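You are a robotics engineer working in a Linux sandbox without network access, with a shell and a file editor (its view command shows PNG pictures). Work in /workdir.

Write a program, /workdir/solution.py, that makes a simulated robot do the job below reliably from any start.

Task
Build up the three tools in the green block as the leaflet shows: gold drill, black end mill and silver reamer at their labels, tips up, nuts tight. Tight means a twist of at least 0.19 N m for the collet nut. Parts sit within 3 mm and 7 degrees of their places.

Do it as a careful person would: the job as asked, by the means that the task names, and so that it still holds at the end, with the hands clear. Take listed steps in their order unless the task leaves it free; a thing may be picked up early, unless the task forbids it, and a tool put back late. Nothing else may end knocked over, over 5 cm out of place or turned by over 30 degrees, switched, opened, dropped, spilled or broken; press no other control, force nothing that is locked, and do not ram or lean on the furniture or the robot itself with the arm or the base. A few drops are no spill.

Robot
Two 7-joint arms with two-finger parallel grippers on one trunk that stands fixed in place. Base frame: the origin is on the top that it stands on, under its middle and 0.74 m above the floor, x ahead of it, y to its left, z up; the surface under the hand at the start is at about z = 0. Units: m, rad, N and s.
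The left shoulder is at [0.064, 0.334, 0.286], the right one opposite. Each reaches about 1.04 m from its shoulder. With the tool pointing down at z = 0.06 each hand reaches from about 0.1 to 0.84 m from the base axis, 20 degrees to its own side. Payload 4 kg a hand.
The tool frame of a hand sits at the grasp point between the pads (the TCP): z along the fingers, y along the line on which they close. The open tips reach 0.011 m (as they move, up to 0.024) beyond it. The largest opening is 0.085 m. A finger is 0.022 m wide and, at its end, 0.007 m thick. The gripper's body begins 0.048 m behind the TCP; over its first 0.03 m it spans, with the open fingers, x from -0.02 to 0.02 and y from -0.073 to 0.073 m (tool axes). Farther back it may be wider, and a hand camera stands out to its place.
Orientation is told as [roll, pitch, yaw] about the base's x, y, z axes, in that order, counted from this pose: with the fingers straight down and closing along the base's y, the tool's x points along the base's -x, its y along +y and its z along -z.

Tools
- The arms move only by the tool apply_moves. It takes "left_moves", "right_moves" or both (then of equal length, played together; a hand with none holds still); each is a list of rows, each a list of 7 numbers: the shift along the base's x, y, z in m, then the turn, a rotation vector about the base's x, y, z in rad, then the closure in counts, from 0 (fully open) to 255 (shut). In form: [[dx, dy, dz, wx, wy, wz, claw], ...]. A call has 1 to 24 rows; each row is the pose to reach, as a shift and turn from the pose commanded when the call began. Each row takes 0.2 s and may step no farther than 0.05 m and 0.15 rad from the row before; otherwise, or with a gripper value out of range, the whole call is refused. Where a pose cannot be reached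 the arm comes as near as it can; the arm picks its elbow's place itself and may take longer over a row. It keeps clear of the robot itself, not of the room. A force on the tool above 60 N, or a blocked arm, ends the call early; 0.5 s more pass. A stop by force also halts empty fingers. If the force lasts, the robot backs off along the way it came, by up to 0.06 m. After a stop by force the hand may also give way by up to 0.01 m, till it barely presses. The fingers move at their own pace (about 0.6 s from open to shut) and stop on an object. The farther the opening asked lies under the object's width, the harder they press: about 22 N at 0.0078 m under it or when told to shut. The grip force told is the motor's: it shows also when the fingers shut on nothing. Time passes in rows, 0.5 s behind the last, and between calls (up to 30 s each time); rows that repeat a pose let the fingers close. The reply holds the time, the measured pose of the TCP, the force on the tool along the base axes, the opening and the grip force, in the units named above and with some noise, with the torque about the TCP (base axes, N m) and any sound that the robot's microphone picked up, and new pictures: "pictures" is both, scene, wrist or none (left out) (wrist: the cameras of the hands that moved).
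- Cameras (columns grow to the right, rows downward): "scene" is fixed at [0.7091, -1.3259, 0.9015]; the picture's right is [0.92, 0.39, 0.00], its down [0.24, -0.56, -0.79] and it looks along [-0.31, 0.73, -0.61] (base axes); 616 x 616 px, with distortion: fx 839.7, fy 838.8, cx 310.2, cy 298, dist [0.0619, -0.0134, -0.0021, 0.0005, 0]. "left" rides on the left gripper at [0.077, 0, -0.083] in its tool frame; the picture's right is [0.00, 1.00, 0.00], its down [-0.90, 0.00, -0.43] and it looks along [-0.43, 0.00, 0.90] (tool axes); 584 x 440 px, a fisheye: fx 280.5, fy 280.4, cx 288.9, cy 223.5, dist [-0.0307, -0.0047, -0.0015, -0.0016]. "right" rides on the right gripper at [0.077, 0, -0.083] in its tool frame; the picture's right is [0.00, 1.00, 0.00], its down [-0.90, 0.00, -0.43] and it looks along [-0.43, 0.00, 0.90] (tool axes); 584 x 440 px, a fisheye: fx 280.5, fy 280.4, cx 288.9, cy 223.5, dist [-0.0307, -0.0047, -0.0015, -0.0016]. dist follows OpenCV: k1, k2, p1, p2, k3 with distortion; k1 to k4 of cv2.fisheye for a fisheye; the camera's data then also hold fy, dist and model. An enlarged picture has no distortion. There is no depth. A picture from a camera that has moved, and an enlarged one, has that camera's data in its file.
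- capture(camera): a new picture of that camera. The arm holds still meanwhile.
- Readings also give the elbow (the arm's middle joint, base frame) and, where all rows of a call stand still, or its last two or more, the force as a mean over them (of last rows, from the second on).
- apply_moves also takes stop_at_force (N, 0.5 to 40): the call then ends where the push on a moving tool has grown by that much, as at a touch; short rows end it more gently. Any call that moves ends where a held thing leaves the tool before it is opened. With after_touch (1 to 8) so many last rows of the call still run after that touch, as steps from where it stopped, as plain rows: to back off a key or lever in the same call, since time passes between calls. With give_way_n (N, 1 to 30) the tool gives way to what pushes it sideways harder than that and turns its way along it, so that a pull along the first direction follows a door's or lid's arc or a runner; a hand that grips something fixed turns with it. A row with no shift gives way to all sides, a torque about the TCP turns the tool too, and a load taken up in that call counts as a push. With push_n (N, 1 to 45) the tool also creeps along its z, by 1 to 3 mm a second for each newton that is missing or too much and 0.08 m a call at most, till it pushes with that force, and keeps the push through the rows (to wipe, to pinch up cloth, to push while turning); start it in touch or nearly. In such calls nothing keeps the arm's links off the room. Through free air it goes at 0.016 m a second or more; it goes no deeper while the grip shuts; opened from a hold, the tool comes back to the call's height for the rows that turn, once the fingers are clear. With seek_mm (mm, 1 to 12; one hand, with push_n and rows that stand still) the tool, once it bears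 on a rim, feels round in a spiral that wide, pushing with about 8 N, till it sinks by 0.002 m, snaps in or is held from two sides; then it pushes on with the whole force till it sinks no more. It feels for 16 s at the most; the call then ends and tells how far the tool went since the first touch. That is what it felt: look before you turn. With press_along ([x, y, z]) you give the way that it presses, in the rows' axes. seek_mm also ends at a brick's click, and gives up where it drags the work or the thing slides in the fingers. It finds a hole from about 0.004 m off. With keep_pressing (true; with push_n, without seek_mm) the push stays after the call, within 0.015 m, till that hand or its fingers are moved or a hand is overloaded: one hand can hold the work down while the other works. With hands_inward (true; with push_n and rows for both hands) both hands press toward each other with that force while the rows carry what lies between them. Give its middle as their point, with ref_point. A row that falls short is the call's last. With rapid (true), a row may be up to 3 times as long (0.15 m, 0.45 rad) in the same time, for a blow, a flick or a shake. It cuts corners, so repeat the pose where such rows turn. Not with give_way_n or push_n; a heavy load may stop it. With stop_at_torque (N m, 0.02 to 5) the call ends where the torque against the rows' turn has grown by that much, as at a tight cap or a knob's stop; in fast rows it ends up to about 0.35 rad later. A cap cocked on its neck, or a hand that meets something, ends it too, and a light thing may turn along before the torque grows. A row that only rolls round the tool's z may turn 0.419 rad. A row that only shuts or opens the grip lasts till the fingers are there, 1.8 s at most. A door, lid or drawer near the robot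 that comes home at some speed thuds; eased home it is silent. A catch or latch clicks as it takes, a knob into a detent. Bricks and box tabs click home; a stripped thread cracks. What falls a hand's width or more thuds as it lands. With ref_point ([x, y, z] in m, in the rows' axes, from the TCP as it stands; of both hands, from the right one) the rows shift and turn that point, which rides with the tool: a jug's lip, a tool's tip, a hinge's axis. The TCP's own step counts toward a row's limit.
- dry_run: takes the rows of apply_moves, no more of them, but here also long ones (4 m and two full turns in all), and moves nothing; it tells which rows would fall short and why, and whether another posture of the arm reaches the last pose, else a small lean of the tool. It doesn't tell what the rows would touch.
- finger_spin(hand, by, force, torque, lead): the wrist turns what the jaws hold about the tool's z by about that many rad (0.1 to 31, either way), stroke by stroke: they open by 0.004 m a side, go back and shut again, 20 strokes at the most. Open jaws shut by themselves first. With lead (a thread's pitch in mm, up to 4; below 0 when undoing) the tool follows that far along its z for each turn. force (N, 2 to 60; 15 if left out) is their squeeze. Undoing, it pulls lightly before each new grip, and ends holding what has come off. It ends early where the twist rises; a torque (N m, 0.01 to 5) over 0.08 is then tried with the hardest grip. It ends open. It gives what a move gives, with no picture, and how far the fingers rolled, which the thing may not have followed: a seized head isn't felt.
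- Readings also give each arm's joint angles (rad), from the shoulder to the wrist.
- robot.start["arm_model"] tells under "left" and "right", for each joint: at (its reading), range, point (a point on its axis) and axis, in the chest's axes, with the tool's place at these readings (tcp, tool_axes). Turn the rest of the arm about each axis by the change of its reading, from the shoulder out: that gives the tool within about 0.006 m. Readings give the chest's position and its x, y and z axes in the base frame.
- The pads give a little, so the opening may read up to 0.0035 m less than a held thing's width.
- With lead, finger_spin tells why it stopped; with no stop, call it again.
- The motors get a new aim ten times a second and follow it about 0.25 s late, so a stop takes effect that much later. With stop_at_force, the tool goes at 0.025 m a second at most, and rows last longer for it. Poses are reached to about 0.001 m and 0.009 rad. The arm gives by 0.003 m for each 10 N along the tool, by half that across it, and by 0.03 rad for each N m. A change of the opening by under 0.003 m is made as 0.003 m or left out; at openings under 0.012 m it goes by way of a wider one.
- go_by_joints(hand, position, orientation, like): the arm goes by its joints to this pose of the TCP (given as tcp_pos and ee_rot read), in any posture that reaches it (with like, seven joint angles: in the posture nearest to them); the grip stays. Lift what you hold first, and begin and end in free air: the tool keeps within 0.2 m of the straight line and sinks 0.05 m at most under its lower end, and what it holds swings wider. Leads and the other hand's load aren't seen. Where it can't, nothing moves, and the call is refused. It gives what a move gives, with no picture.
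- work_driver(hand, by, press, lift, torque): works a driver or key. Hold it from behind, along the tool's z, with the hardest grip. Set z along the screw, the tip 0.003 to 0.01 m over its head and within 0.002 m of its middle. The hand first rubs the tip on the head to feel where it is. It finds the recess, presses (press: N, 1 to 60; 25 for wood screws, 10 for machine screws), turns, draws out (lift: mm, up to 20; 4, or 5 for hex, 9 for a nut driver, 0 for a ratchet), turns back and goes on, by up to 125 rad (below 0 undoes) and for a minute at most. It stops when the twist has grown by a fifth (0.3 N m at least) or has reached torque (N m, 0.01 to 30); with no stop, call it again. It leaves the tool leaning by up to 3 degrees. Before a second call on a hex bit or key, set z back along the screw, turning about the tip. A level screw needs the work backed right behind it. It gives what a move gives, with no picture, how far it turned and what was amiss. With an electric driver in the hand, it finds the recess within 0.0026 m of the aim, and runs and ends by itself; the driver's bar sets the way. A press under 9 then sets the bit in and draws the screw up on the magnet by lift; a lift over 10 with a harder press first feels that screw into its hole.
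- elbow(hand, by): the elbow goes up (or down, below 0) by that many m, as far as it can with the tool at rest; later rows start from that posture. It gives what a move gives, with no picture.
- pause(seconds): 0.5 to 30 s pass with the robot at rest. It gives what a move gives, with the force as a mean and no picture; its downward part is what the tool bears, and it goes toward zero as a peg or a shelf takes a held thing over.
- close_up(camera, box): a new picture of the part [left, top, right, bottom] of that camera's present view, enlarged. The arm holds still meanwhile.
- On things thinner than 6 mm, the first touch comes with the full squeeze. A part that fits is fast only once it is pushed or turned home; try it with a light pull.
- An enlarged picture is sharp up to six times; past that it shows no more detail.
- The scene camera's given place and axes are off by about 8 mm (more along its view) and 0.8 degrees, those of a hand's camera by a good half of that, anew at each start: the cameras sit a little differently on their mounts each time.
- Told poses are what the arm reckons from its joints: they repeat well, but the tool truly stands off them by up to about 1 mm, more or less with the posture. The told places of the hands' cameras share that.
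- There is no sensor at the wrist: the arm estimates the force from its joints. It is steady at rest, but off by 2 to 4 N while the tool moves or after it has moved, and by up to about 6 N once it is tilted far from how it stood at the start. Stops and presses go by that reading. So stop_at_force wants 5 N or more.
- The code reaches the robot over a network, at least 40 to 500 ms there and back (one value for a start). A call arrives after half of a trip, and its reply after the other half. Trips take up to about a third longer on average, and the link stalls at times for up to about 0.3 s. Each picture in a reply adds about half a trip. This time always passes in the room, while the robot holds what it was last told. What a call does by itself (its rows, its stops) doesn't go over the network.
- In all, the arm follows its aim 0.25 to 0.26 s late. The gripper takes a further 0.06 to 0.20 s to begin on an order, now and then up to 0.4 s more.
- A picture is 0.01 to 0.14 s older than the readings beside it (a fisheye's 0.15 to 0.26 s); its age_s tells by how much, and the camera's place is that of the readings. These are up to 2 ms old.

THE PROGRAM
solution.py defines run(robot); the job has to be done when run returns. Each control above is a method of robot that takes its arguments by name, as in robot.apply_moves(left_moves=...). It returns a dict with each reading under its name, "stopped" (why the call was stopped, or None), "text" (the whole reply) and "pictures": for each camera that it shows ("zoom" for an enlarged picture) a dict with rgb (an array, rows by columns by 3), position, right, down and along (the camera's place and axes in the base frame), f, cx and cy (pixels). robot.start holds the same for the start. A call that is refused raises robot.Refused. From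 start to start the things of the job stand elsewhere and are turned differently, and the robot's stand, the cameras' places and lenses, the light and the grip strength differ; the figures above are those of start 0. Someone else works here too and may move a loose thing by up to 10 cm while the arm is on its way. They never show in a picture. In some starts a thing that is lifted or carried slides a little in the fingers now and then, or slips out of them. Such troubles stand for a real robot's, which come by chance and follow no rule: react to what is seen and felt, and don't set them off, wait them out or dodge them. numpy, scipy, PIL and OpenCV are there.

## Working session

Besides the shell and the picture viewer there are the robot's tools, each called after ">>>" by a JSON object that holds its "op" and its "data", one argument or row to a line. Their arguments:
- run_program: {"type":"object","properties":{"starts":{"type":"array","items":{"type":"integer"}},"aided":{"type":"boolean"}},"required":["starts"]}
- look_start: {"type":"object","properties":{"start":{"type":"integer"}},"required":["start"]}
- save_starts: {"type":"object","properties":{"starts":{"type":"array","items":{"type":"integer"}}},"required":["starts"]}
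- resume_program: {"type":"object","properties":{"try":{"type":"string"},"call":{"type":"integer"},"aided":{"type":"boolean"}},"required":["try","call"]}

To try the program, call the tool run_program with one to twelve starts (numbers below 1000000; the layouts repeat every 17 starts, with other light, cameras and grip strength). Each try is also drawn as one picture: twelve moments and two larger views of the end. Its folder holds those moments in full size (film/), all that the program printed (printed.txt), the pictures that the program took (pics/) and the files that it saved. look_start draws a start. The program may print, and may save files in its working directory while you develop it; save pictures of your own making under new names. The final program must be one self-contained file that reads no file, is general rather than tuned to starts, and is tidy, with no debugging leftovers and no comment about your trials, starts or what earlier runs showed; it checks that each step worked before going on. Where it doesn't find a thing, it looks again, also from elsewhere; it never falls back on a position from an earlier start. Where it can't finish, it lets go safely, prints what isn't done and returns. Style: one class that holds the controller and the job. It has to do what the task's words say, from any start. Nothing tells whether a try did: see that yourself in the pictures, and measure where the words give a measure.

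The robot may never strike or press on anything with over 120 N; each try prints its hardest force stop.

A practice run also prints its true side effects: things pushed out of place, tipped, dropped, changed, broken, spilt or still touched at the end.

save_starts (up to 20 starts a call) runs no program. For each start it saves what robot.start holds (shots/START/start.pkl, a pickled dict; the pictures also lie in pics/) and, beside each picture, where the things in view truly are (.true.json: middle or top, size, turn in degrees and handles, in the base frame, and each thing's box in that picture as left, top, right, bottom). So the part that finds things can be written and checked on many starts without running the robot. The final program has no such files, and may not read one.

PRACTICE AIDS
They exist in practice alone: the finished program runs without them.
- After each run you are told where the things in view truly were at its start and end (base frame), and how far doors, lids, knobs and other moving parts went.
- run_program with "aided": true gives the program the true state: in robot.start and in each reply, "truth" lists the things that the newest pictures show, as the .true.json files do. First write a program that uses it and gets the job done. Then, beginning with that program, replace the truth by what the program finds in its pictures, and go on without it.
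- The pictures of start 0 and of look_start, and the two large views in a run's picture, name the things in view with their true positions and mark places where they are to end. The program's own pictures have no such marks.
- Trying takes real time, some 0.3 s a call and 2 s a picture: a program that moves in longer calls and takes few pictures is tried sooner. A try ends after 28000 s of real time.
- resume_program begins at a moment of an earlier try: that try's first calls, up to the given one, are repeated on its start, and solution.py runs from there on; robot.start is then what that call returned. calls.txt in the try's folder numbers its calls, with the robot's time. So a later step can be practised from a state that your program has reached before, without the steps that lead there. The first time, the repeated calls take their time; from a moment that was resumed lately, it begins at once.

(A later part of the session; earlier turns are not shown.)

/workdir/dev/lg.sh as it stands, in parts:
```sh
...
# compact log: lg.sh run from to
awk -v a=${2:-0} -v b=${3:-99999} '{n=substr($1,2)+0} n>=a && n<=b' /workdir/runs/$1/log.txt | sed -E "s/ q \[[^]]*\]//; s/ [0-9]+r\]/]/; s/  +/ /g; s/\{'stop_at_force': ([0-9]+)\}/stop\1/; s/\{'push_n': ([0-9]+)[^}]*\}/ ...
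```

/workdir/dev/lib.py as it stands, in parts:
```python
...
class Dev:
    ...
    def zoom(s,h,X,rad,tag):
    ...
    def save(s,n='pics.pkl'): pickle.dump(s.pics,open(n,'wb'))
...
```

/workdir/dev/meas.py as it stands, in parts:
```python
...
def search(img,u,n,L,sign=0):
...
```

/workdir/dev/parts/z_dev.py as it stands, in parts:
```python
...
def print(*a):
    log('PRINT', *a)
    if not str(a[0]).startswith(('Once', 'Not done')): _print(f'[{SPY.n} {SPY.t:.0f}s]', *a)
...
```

```bash
cd /workdir; python3 - <<'E'
import re,glob,numpy as np
for d in sorted(glob.glob('runs/031_*')):
    L=open(d+'/log.txt').read().split('\n')
    I=[i for i,l in enumerate(L) if '] twist' in l]
    g=lambda l,k: float(re.search(k+r' (\S+)',l).group(1))
    for a,b in zip(I[::2],I[1::2]):
        idle=[g(l,'Tz') for l in L[a-8:a]]; load=[g(l,'Tz') for l in L[b-8:b]]
        f=re.search(r' w (\S+) (\S+)',L[b-1]); rot=re.findall(r'\[([^\]]*)\]',L[b-1])[2].split()
        print(d[14:],'grip',f.group(2),'pitch %.2f'%float(rot[1]),'diff %.2f'%(np.mean(load)-np.mean(idle)),'idle',np.round(idle,2),'load',np.round(load,2))
E
```

```text
11 grip 24.7 pitch 0.00 diff 0.33 idle [ 0.   -0.14 -0.07 -0.03 -0.14 -0.04 -0.11 -0.06] load [0.19 0.33 0.3  0.22 0.12 0.19 0.36 0.32]
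11 grip 25.2 pitch -0.00 diff 0.26 idle [ 0.04 -0.03  0.1   0.11  0.11 -0.12 -0.09 -0.07] load [0.16 0.22 0.25 0.19 0.28 0.29 0.44 0.33]
11 grip 24.8 pitch -0.00 diff 0.20 idle [ 0.1   0.23 -0.25 -0.09 -0.09  0.1   0.06 -0.23] load [0.21 0.25 0.23 0.07 0.11 0.21 0.11 0.21]
15 grip 33.0 pitch 0.00 diff 0.49 idle [-0.05 -0.14 -0.16 -0.09 -0.13 -0.05 -0.16  0.03] load [0.4  0.56 0.41 0.22 0.44 0.41 0.32 0.43]
15 grip 32.4 pitch -0.01 diff 0.47 idle [-0.08 -0.19 -0.08 -0.12 -0.11 -0.03 -0.13 -0.14] load [0.39 0.47 0.29 0.36 0.33 0.46 0.25 0.37]
15 grip 32.4 pitch 0.00 diff 0.43 idle [-0.13 -0.18 -0.12 -0.14 -0.14 -0.12 -0.16 -0.18] load [0.16 0.25 0.3  0.25 0.35 0.33 0.33 0.29]
21 grip 37.0 pitch -0.18 diff 0.45 idle [0.02 0.03 0.04 0.08 0.13 0.03 0.05 0.07] load [0.7  0.51 0.4  0.42 0.52 0.59 0.5  0.45]
21 grip 36.8 pitch -0.34 diff 0.42 idle [ 0.09  0.16  0.14 -0.03  0.03 -0.05  0.07  0.16] load [0.69 0.45 0.33 0.5  0.37 0.53 0.54 0.53]
21 grip 37.2 pitch 0.00 diff 0.44 idle [ 0.   -0.01  0.01 -0.08  0.   -0.06 -0.13 -0.11] load [0.47 0.46 0.4  0.44 0.43 0.29 0.35 0.3 ]
26 grip 25.9 pitch -0.00 diff 0.34 idle [-0.04 -0.15 -0.06  0.06  0.05  0.04  0.06 -0.09] load [0.17 0.57 0.33 0.3  0.36 0.38 0.2  0.31]
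26 grip 25.3 pitch 0.00 diff 0.31 idle [0.08 0.11 0.08 0.14 0.11 0.09 0.07 0.13] load [0.49 0.43 0.33 0.42 0.38 0.45 0.39 0.37]
26 grip 25.6 pitch 0.00 diff 0.33 idle [ 0.04  0.06 -0.03  0.04  0.01  0.08  0.08  0.05] load [0.47 0.3  0.31 0.51 0.44 0.25 0.3  0.36]
37 grip 29.0 pitch 0.00 diff 0.39 idle [-0.05  0.03 -0.21 -0.01  0.   -0.11  0.    0.02] load [0.3  0.45 0.54 0.26 0.19 0.41 0.41 0.22]
37 grip 28.8 pitch -0.00 diff 0.30 idle [ 0.09 -0.05  0.05  0.25  0.06  0.01  0.04 -0.19] load [0.5  0.38 0.22 0.46 0.27 0.28 0.34 0.23]
37 grip 28.7 pitch -0.01 diff 0.40 idle [ 0.   -0.22  0.06 -0.07 -0.13 -0.08 -0.18 -0.02] load [0.32 0.2  0.35 0.35 0.26 0.5  0.24 0.32]
38 grip 26.0 pitch -0.17 diff 0.38 idle [ 0.1   0.13  0.16 -0.12  0.26 -0.02  0.02  0.22] load [0.28 0.44 0.47 0.42 0.6  0.43 0.51 0.67]
38 grip 26.6 pitch -0.17 diff 0.41 idle [-0.11  0.04  0.15  0.14  0.18  0.1  -0.02  0.11] load [0.36 0.44 0.67 0.43 0.54 0.49 0.43 0.48]
38 grip 26.6 pitch 0.00 diff 0.32 idle [ 0.    0.11  0.19  0.18  0.1  -0.03  0.1  -0.14] load [0.28 0.32 0.43 0.47 0.43 0.35 0.41 0.35]
39 grip 31.6 pitch 0.00 diff 0.42 idle [-0.06 -0.11 -0.14 -0.16 -0.1  -0.11 -0.02 -0.2 ] load [0.31 0.14 0.34 0.19 0.39 0.32 0.3  0.47]
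39 grip 31.5 pitch 0.00 diff 0.35 idle [-0.13 -0.02 -0.04  0.07  0.02 -0.07 -0.13 -0.04] load [0.21 0.33 0.3  0.35 0.38 0.2  0.4  0.27]
39 grip 31.6 pitch 0.01 diff 0.45 idle [-0.25 -0.06 -0.12 -0.1  -0.1  -0.09 -0.01 -0.13] load [0.29 0.33 0.32 0.23 0.4  0.35 0.47 0.34]
43 grip 37.7 pitch 0.01 diff 0.43 idle [-0.01  0.05 -0.21 -0.03  0.    0.08 -0.12 -0.02] load [0.16 0.52 0.31 0.53 0.37 0.51 0.36 0.41]
43 grip 38.2 pitch -0.01 diff 0.50 idle [-0.03 -0.17 -0.13 -0.09  0.11  0.02 -0.06 -0.12] load [0.55 0.44 0.48 0.35 0.44 0.38 0.39 0.5 ]
43 grip 37.5 pitch 0.00 diff 0.48 idle [-0.03 -0.09 -0.08 -0.2  -0.11 -0.08 -0.04 -0.21] load [0.26 0.36 0.39 0.28 0.5  0.42 0.47 0.32]
44 grip 21.5 pitch -0.00 diff 0.33 idle [-0.06 -0.1  -0.17 -0.05  0.06 -0.11 -0.05  0.  ] load [0.29 0.22 0.22 0.47 0.25 0.22 0.35 0.1 ]
44 grip 21.8 pitch 0.00 diff 0.30 idle [-0.08 -0.03  0.02 -0.12 -0.02  0.02 -0.06  0.09] load [0.38 0.29 0.38 0.2  0.22 0.26 0.22 0.31]
44 grip 22.0 pitch -0.01 diff 0.31 idle [-0.11 -0.1  -0.13 -0.07 -0.01 -0.2  -0.14 -0.11] load [0.28 0.18 0.28 0.19 0.18 0.21 0.07 0.24]
50 grip 37.5 pitch 0.00 diff 0.46 idle [0.16 0.06 0.11 0.05 0.31 0.12 0.17 0.16] load [0.6  0.55 0.51 0.61 0.59 0.59 0.66 0.69]
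50 grip 37.8 pitch 0.00 diff 0.49 idle [0.1  0.16 0.04 0.12 0.   0.09 0.24 0.09] load [0.45 0.56 0.58 0.59 0.52 0.74 0.67 0.66]
50 grip 37.4 pitch -0.17 diff 0.46 idle [-0.08  0.14  0.1   0.18  0.1   0.26  0.12  0.11] load [0.69 0.61 0.65 0.59 0.51 0.48 0.57 0.47]
```

```bash
cd /workdir; sed -n '66,105p' runs/032_start104/calls.txt | tr '\n' ';'; echo; python3 - <<'E'
from PIL import Image
import numpy as np,glob
d='runs/032_start104/pics/'
fs=[f for f in sorted(glob.glob(d+'*zoom.png')) if 86<int(f.split('/')[-1][:3])<194]
print([f[-12:-9] for f in fs])
ims=[np.array(Image.open(f).convert('RGB').resize((260,260))) for f in fs]
ims+=[0*ims[0]]*(-len(ims)%6)
Image.fromarray(np.vstack([np.hstack(ims[i:i+6]) for i in range(0,len(ims),6)])).save('/tmp/a.png')
E
grep -h -B12 -A8 "chuck does not sit" runs/031_start26/log.txt | sed -E "s/ q \[[^]]*\]//; s/  +/ /g; s/\{'push_n': ([0-9]+)[^}]*\}/push\1/" | cut -c1-200
```

```text
66 113.4 s close_up;67 114.9 s apply_moves;68 117.2 s apply_moves;69 118.6 s apply_moves;70 121.6 s apply_moves;71 124.3 s go_by_joints;72 124.5 s dry_run;73 125.7 s apply_moves;74 132.9 s apply_moves;75 134.3 s apply_moves;76 136.9 s apply_moves;77 143.8 s go_by_joints;78 143.9 s dry_run;79 148.0 s apply_moves;80 148.8 s apply_moves;81 150.8 s apply_moves;82 153.0 s apply_moves;83 155.2 s apply_moves;84 157.4 s apply_moves;85 159.6 s apply_moves;86 161.4 s apply_moves;87 163.4 s apply_moves;88 163.5 s close_up;89 167.7 s go_by_joints;90 167.8 s close_up;91 169.8 s apply_moves;92 171.0 s apply_moves;93 173.2 s go_by_joints;94 173.2 s dry_run;95 177.4 s apply_moves;96 178.2 s apply_moves;97 179.4 s apply_moves;98 181.6 s apply_moves;99 183.8 s apply_moves;100 186.0 s apply_moves;101 187.4 s apply_moves;102 189.4 s apply_moves;103 189.5 s close_up;104 193.9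 s go_by_joints;105 194.0 s close_up;
['110', '112', '127', '130', '133', '159', '161', '175', '178', '182']
[155 319s 515r] stroke 22 [ 0.2971 -0.269 0.116 0. 0. -0.39 ] -3.12
[156 320s 516r] apply 1 [ 0.2968 -0.2685 0.1158] [ 0.002 0. -0.389] F [ 0.3 -1.7 -0.8] Tz 0.12 w 0.0432 0.2 
[157 321s 519r] apply 2 [ 0.2968 -0.2691 0.116 ] [ 0. 0.002 -0.391] F [-1.5 -2.8 -1.2] Tz 0.09 w 0.0316 25.8 
[158 324s 524r] apply 8 push6 [ 0.2975 -0.2679 0.115 ] [ 0. -0.007 -0.78 ] F [0. 0.2 5.1] Tz 0.07 w 0.0316 26.1 
[159 326s 533r] apply 8 push6 [ 0.2968 -0.2697 0.1138] [ 0. 0.006 -1.172] F [ 2.2 -0.2 3.5] Tz 0.03 w 0.0313 26.1 
[160 328s 538r] apply 8 push6 [ 0.297 -0.2692 0.1133] [ 0. 0. -1.551] F [-0.4 -1.6 5.7] Tz 0.05 w 0.0313 25.8 
[161 330s 546r] apply 8 push6 [ 0.2978 -0.2689 0.1125] [-0.004 0. -1.951] F [ 2.1 -1.1 5.3] Tz 0.04 w 0.0313 26.2 
[162 333s 552r] apply 8 push6 [ 0.2969 -0.2689 0.1119] [ 0. -0.005 -2.346] F [ 1. -3.3 6.9] Tz 0.01 w 0.0313 25.5 
[163 334s 557r] apply 2 [ 0.2968 -0.2689 0.1119] [ 0. -0.005 -2.347] F [ 1.5 -2.8 -1. ] Tz -0.07 w 0.0432 0.0 
[164 336s 561r] apply 7 [ 0.2967 -0.2697 0.1701] [ 0. -0.005 -2.346] F [ 0.8 -1.2 -2.7] Tz -0.04 w 0.0432 0.0 
[166 340s 568r] go_by 0 off 0.6 dq 0.03 [ 0.2947 -0.268 0.1681] [ 0.002 -0.351 -0.525] F [ 1.2 -1.5 -2.1] Tz 0.02 w 0.0432 0.0 
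[167 340s 571r] sight chuck mid [ 0.2969 -0.2693 0.0693] tilt 0.7 score 0.76 ERR [-0.1 -0.3 -0.7] true tilt 0 yaw 175.0 foot 0.0203 axis off [0. 0. 0.] views [np.float64(0.39), np.float64(0.59)]
[167 340s 571r] PRINT Once more: the chuck does not sit right.
[168 342s 573r] apply 2 [ 0.2948 -0.268 0.1681] [ 0.002 -0.351 -0.527] F [ 1.3 -1.4 -2. ] Tz 0.0 w 0.0491 0.2 
[169 343s 574r] apply 1 [ 0.2949 -0.268 0.1682] [ 0.002 -0.351 -0.527] F [ 1.3 -1.4 -2.1] Tz 0.02 w 0.0491 0.1 
[169 343s 574r] ===== 169 install [(0.0, 'chuck')]
[170 344s 576r] apply 2 [ 0.2948 -0.268 0.1681] [ 0.002 -0.351 -0.527] F [ 1.2 -1.5 -2. ] Tz 0.02 w 0.0432 0.1 
[171 349s 581r] go_by 0 off 0.5 dq 0.21 [ 0.2975 -0.2688 0.2009] [ 0.004 -0.002 -0.393] F [ 1.2 -1.6 -3.1] Tz -0.01 w 0.0432 0.0 
[173 353s 586r] apply 15 {'stop_at_force': 9} [ 0.2964 -0.2691 0.1158] [-0.004 0.005 -0.393] F [ 0.6 -2.3 -0.5] Tz 0.15 w 0.0432 0.0 
[173 353s 586r] stroke 22 [ 0.2971 -0.269 0.116 0. 0. -0.39 ] -3.12
[174 354s 589r] apply 1 [ 0.2974 -0.2689 0.116 ] [ 0.002 -0.002 -0.384] F [ 1.7 -2.5 -0.4] Tz 0.05 w 0.0432 0.0 
```

View /tmp/a.png

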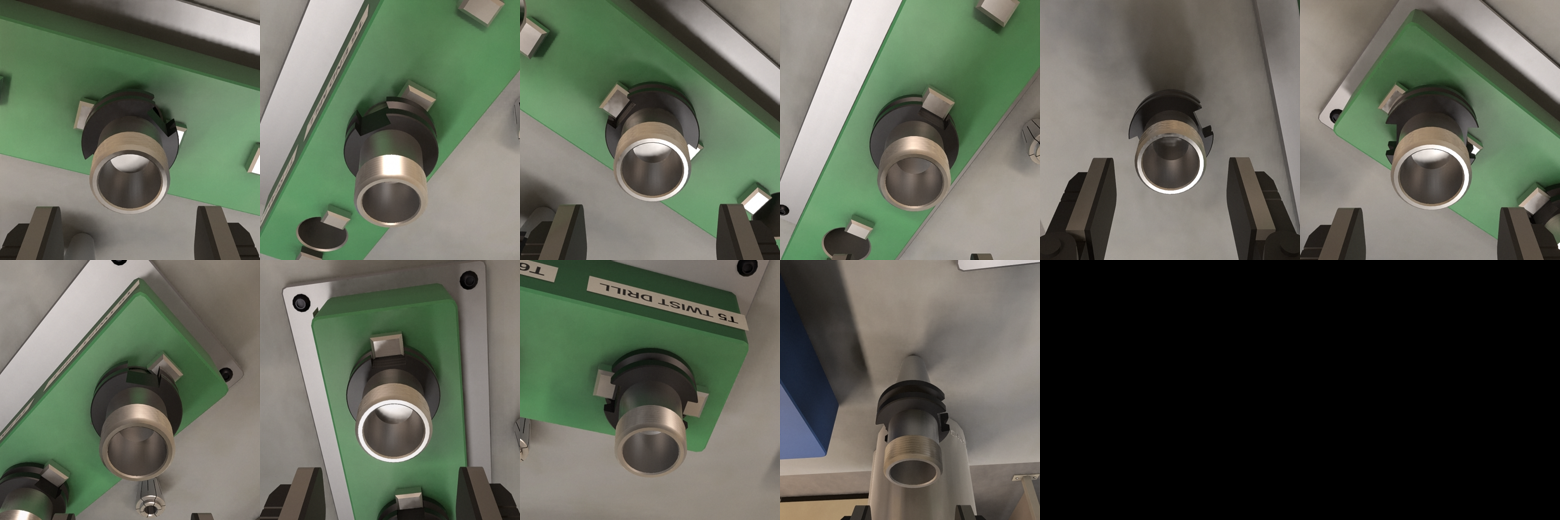

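```bash
cd /workdir; python3 - <<'E'
import re,glob,numpy as np
for d in sorted(glob.glob('runs/031_*')+glob.glob('runs/026_*')):
    L=open(d+'/log.txt').read().split('\n'); cur=[]; z0=None; out=[]
    for l in L:
        if ' apply ' in l:
            z=float(re.findall(r'\[([^\]]*)\]',re.sub(r'\{.*\}','',l))[1].split()[2])
            if 'push_n' in l: cur.append(round((z0-z)*1e3,1))
            elif cur: out.append(cur); cur=[]
            z0=z
    print(d[5:],*out)
E
```

```text
026_start11 [-0.1, 0.0, -0.1, 0.0, 5.6] [0.2, 0.0, 0.2, 0.2, -0.2, -0.1, 4.1] [0.2, 0.1, -0.1, 0.3, 0.2, 3.8]
026_start14 [0.2, 3.7, 3.1] [0.0, 0.1, 0.1, -0.2, 0.0, 2.8, 4.3] [0.0, -0.1, 0.0, -0.1, 0.1, 6.2]
026_start15 [0.1, -0.2, 6.0] [0.4, 0.2, 0.1, 1.5, 5.8] [0.1, 0.2, 0.0, 0.0, -0.2, -0.1, 3.6] [1.4, 1.2, 1.2]
026_start21 [5.1] [0.2, 0.5, 0.2, 0.3, 0.2] [6.4] [0.4, 0.2, 0.4, 0.0, 0.8, 6.8]
026_start22 [0.4, 0.2, 0.4, 0.1, 1.3, 1.9] [0.1, 0.4, 0.2, 0.3, 0.7, 0.5, -0.1] [3.4, 4.1] [0.1, 6.6]
026_start26 [0.1, 0.3, -0.1, 0.1, -0.1, 0.1, 4.4] [0.7, 0.4, 0.5, 0.4, 6.8] [0.9, 0.4, 0.3, 0.5, 0.5, 0.5, 0.1] [7.3]
026_start27 [0.2, -0.2, -0.2, 0.0, 0.1, 0.0, 6.6] [0.7, 0.9, 7.2] [0.0, 0.1, 0.9, 0.5, 4.8]
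026_start8 [5.8] [0.5, 0.1, 4.0]
031_start11 [-0.1, -0.2, 0.9, 6.3] [1.2, 0.0, 0.0, -0.1, -0.3, 6.8] [-0.4, 0.8, 0.0, -0.1, 0.1, 3.9]
031_start15 [0.5, 3.6] [3.6, 3.0] [0.0, 0.0, 6.5]
031_start21 [3.9] [0.1, 0.4, 0.2, 0.1, 0.5] [1.1, 1.1] [0.1, 1.3, 5.2]
031_start26 [1.0, 1.2, 0.5, 0.8, 0.6] [0.7, 4.4] [-0.2, 0.1, 4.2] [-0.1, -0.2, 0.2, 0.2, -0.1, -0.1, 1.0] [2.0, 1.5]
031_start37 [0.5, 0.3, 7.0] [0.1, 0.0, 7.5] [0.4, 0.7, 0.2, 6.8]
031_start38 [4.4] [1.0, 0.8, 0.5, 0.1, 0.5] [1.0, 3.6] [-0.3, 1.2, 6.1]
031_start39 [-0.1, 0.0, 0.2, -0.3, 0.0, 6.8] [0.1, 0.0, 0.0, 0.0, 6.9] [3.9, 3.5]
031_start43 [0.2, 0.5, 0.0, 0.0, -0.3, 0.2, 3.3] [0.9, 1.7, 0.9] [0.0, 0.2, 0.5, 6.4] [-0.1, 0.0, 0.3, 0.0, 3.5, 3.1]
031_start44 [1.5, 1.9] [0.4, 4.8] [-0.2, 0.0, 6.5]
031_start50 [7.4] [0.1, 0.2, 0.2, 1.5, 6.6] [0.3, 0.1, 0.2, 0.7, 0.0] [0.7, 1.9]
```

```bash
cd /workdir; cat build.sh; wc -l dev/parts/*; cat dev/parts/a_head.py
```

```text
#!/bin/bash
cd /workdir
if [ "$1" = final ]; then cat dev/parts/[a-e]_*.py > solution.py; else cat dev/parts/[a-e]_*.py dev/parts/z_dev.py > solution.py; fi
python3 -c "import ast;ast.parse(open('solution.py').read())" && wc -l solution.py
   77 dev/parts/a_head.py
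  142 dev/parts/b_geom.py
  308 dev/parts/c_vision.py
  159 dev/parts/d_find.py
  858 dev/parts/e_job.py
  129 dev/parts/z_dev.py
 1673 total
"""Builds up a drill, an end mill and a reamer in the green block: chucks, then collets, then cutters, then nuts.

The hand camera surveys the bench and is calibrated on the block's sockets. Parts are found by fitting their
outlines to the pictures. Each part is looked at just before it is taken, and again once it is in its place.
"""
from collections import Counter
from contextlib import suppress
from copy import copy
from functools import lru_cache, partial
from itertools import combinations, cycle, islice, permutations
from types import SimpleNamespace

import cv2
import numpy as np
from PIL import Image, ImageDraw, ImageFont
from scipy.optimize import least_squares
from scipy.spatial.transform import Rotation

UP = np.array([0.0, 0.0, 1.0])

# The robot. A pose is [x, y, z, roll, pitch, yaw], as the robot tells it.
FINGERS_DOWN = np.diag([-1.0, 1.0, -1.0])
SHOULDERS = {"left": np.array([0.06, 0.33, 0.286]), "right": np.array([0.06, -0.33, 0.286])}
UPPER_ARM, FOREARM, WRIST_TO_TCP = 0.421, 0.3145, 0.3095
JOINT_RANGES = np.array([[-2.8, -1.0, 0.5, -1.9, 0.15, -2.85], [2.8, 2.0, 2.51, 1.9, 1.92, 2.85]])
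JOINT_SWEEPS = np.array([0.5, 0.5, 0.4, 0.25, 0.35, 0.1])  # about how far each radian moves the hand
FULL_OPENING, METRES_PER_COUNT = 0.0853, 0.000336
PALM_DEPTH = 0.048
CAMERA_PLACE = np.array([0.077, 0.0, -0.083])
CLEAR_SIGHT = np.array([-0.259, 0.0, 0.966])  # from the camera, past the finger tips
TRAVEL_HEIGHT = 0.115  # above every part that stands on the bench
PLAY = 0.011  # by how much the fingers open wider than a part
SLIDE = 0.013  # by how much a part may sink between the pads
MOST_LEAN = 1.25  # of a hand that takes or places a part
HEADINGS = np.radians(np.arange(0, 360, 10))

# The fixtures. The block's x runs along its row of sockets, with the labels on the side of -y.
BLOCK, PLATE, KEYS = (0.268, 0.072, 0.063), (0.29, 0.122, 0.008), (0.06, 0.016, 0.071)
PARTS_STAND, CHUCK_STAND = (0.176, 0.204, 0.024), (0.076, 0.23, 0.056)
LEAFLET = (0.42, 0.138, 0.265)
SOCKET_PITCH, SOCKET_RADIUS, KEY_HEIGHT = 0.095, 0.0172, 0.008
LABEL_HEIGHT = 0.040
LABELS = {"drill": "T0 TWIST DRILL", "mill": "T0 END MILL", "reamer": "T0 REAMER"}
CUTTER_HOLE = 0.018
THREAD_PITCH, THREAD_LENGTH, TIGHT = 0.0015, 0.006, 0.19

# Where the survey looks from: x and y in the block's frame, x away from the arm, and the turn of the wrist.
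STATIONS = [(0.4, 0.08, -40), (0.44, 0.0, -110), (0.25, -0.12, -130), (0.1, 0.08, -50), (0.02, -0.02, 20),
            (-0.12, 0.08, 70), (-0.28, -0.06, 110), (-0.33, 0.1, 40)]

# The parts, all round.
#   profile: (height, radius) from the foot up and over the top face
#   rests:   (tilt, height of the middle) of the ways it can rest on a flat top
#   grips:   the height on it that the pads take when it stands, when it lies and when it is upside down
#   depths:  how far behind the finger tips that height may lie
#   seat:    the height of its foot when it is in place; rim: the top of what it is set into
#   crown:   the height on it above which it looks unlike that rim; clear: how well its crown must show there
KINDS = {
    "chuck": SimpleNamespace(
        profile=[(0, 0.009), (0.048, 0.0159), (0.048, 0.023), (0.064, 0.023), (0.064, 0.015), (0.084, 0.015),
                 (0.084, 0.016), (0.098, 0.016), (0.098, 0.0125)],
        rests=[(0, 0.049), (1.274, 0.0218), (1.571, 0.023), (3.141, 0.049)], grips=(0.091, 0.056, 0.056),
        depths=(0.02, 0.015, 0.011, 0.006), seat=0.014, rim=0.061, crown=0.047, clear=0.45),
    "collet": SimpleNamespace(
        profile=[(0, 0.009), (0.027, 0.0125), (0.0305, 0.0125), (0.0305, 0.0087), (0.035, 0.0087), (0.035, 0.0055)],
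        rests=[(0, 0.0175), (1.44, 0.0111), (3.141, 0.0175)], grips=(0.0285, 0.0285, 0.02),
        depths=(0.008, 0.005, 0.002), seat=0.088, rim=0.112, crown=0.031, clear=0.3),
    "nut": SimpleNamespace(
        profile=[(0, 0.0165), (0, 0.021), (0.019, 0.021), (0.022, 0.0186), (0.022, 0.0098)],
        rests=[(0, 0.011), (1.571, 0.021), (3.141, 0.011)], grips=(0.014, 0.011, 0.01),
        depths=(0.011, 0.007, 0.003, 0), seat=0.108, rim=0.078, crown=0.0, clear=0.28),
    **{name: SimpleNamespace(
        profile=[(0, 0.005), (length, 0.005)],
        rests=[(0, length / 2 - CUTTER_HOLE), (1.571, 0.005)], grips=(0.056, 0.056, 0.02),
        depths=(0.01, 0.0035, -0.0015, -0.004, -0.006), seat=0.088, rim=0.123, crown=0.035, clear=0.5)
       for name, length in (("drill", 0.076), ("mill", 0.070), ("reamer", 0.080))},
}
```

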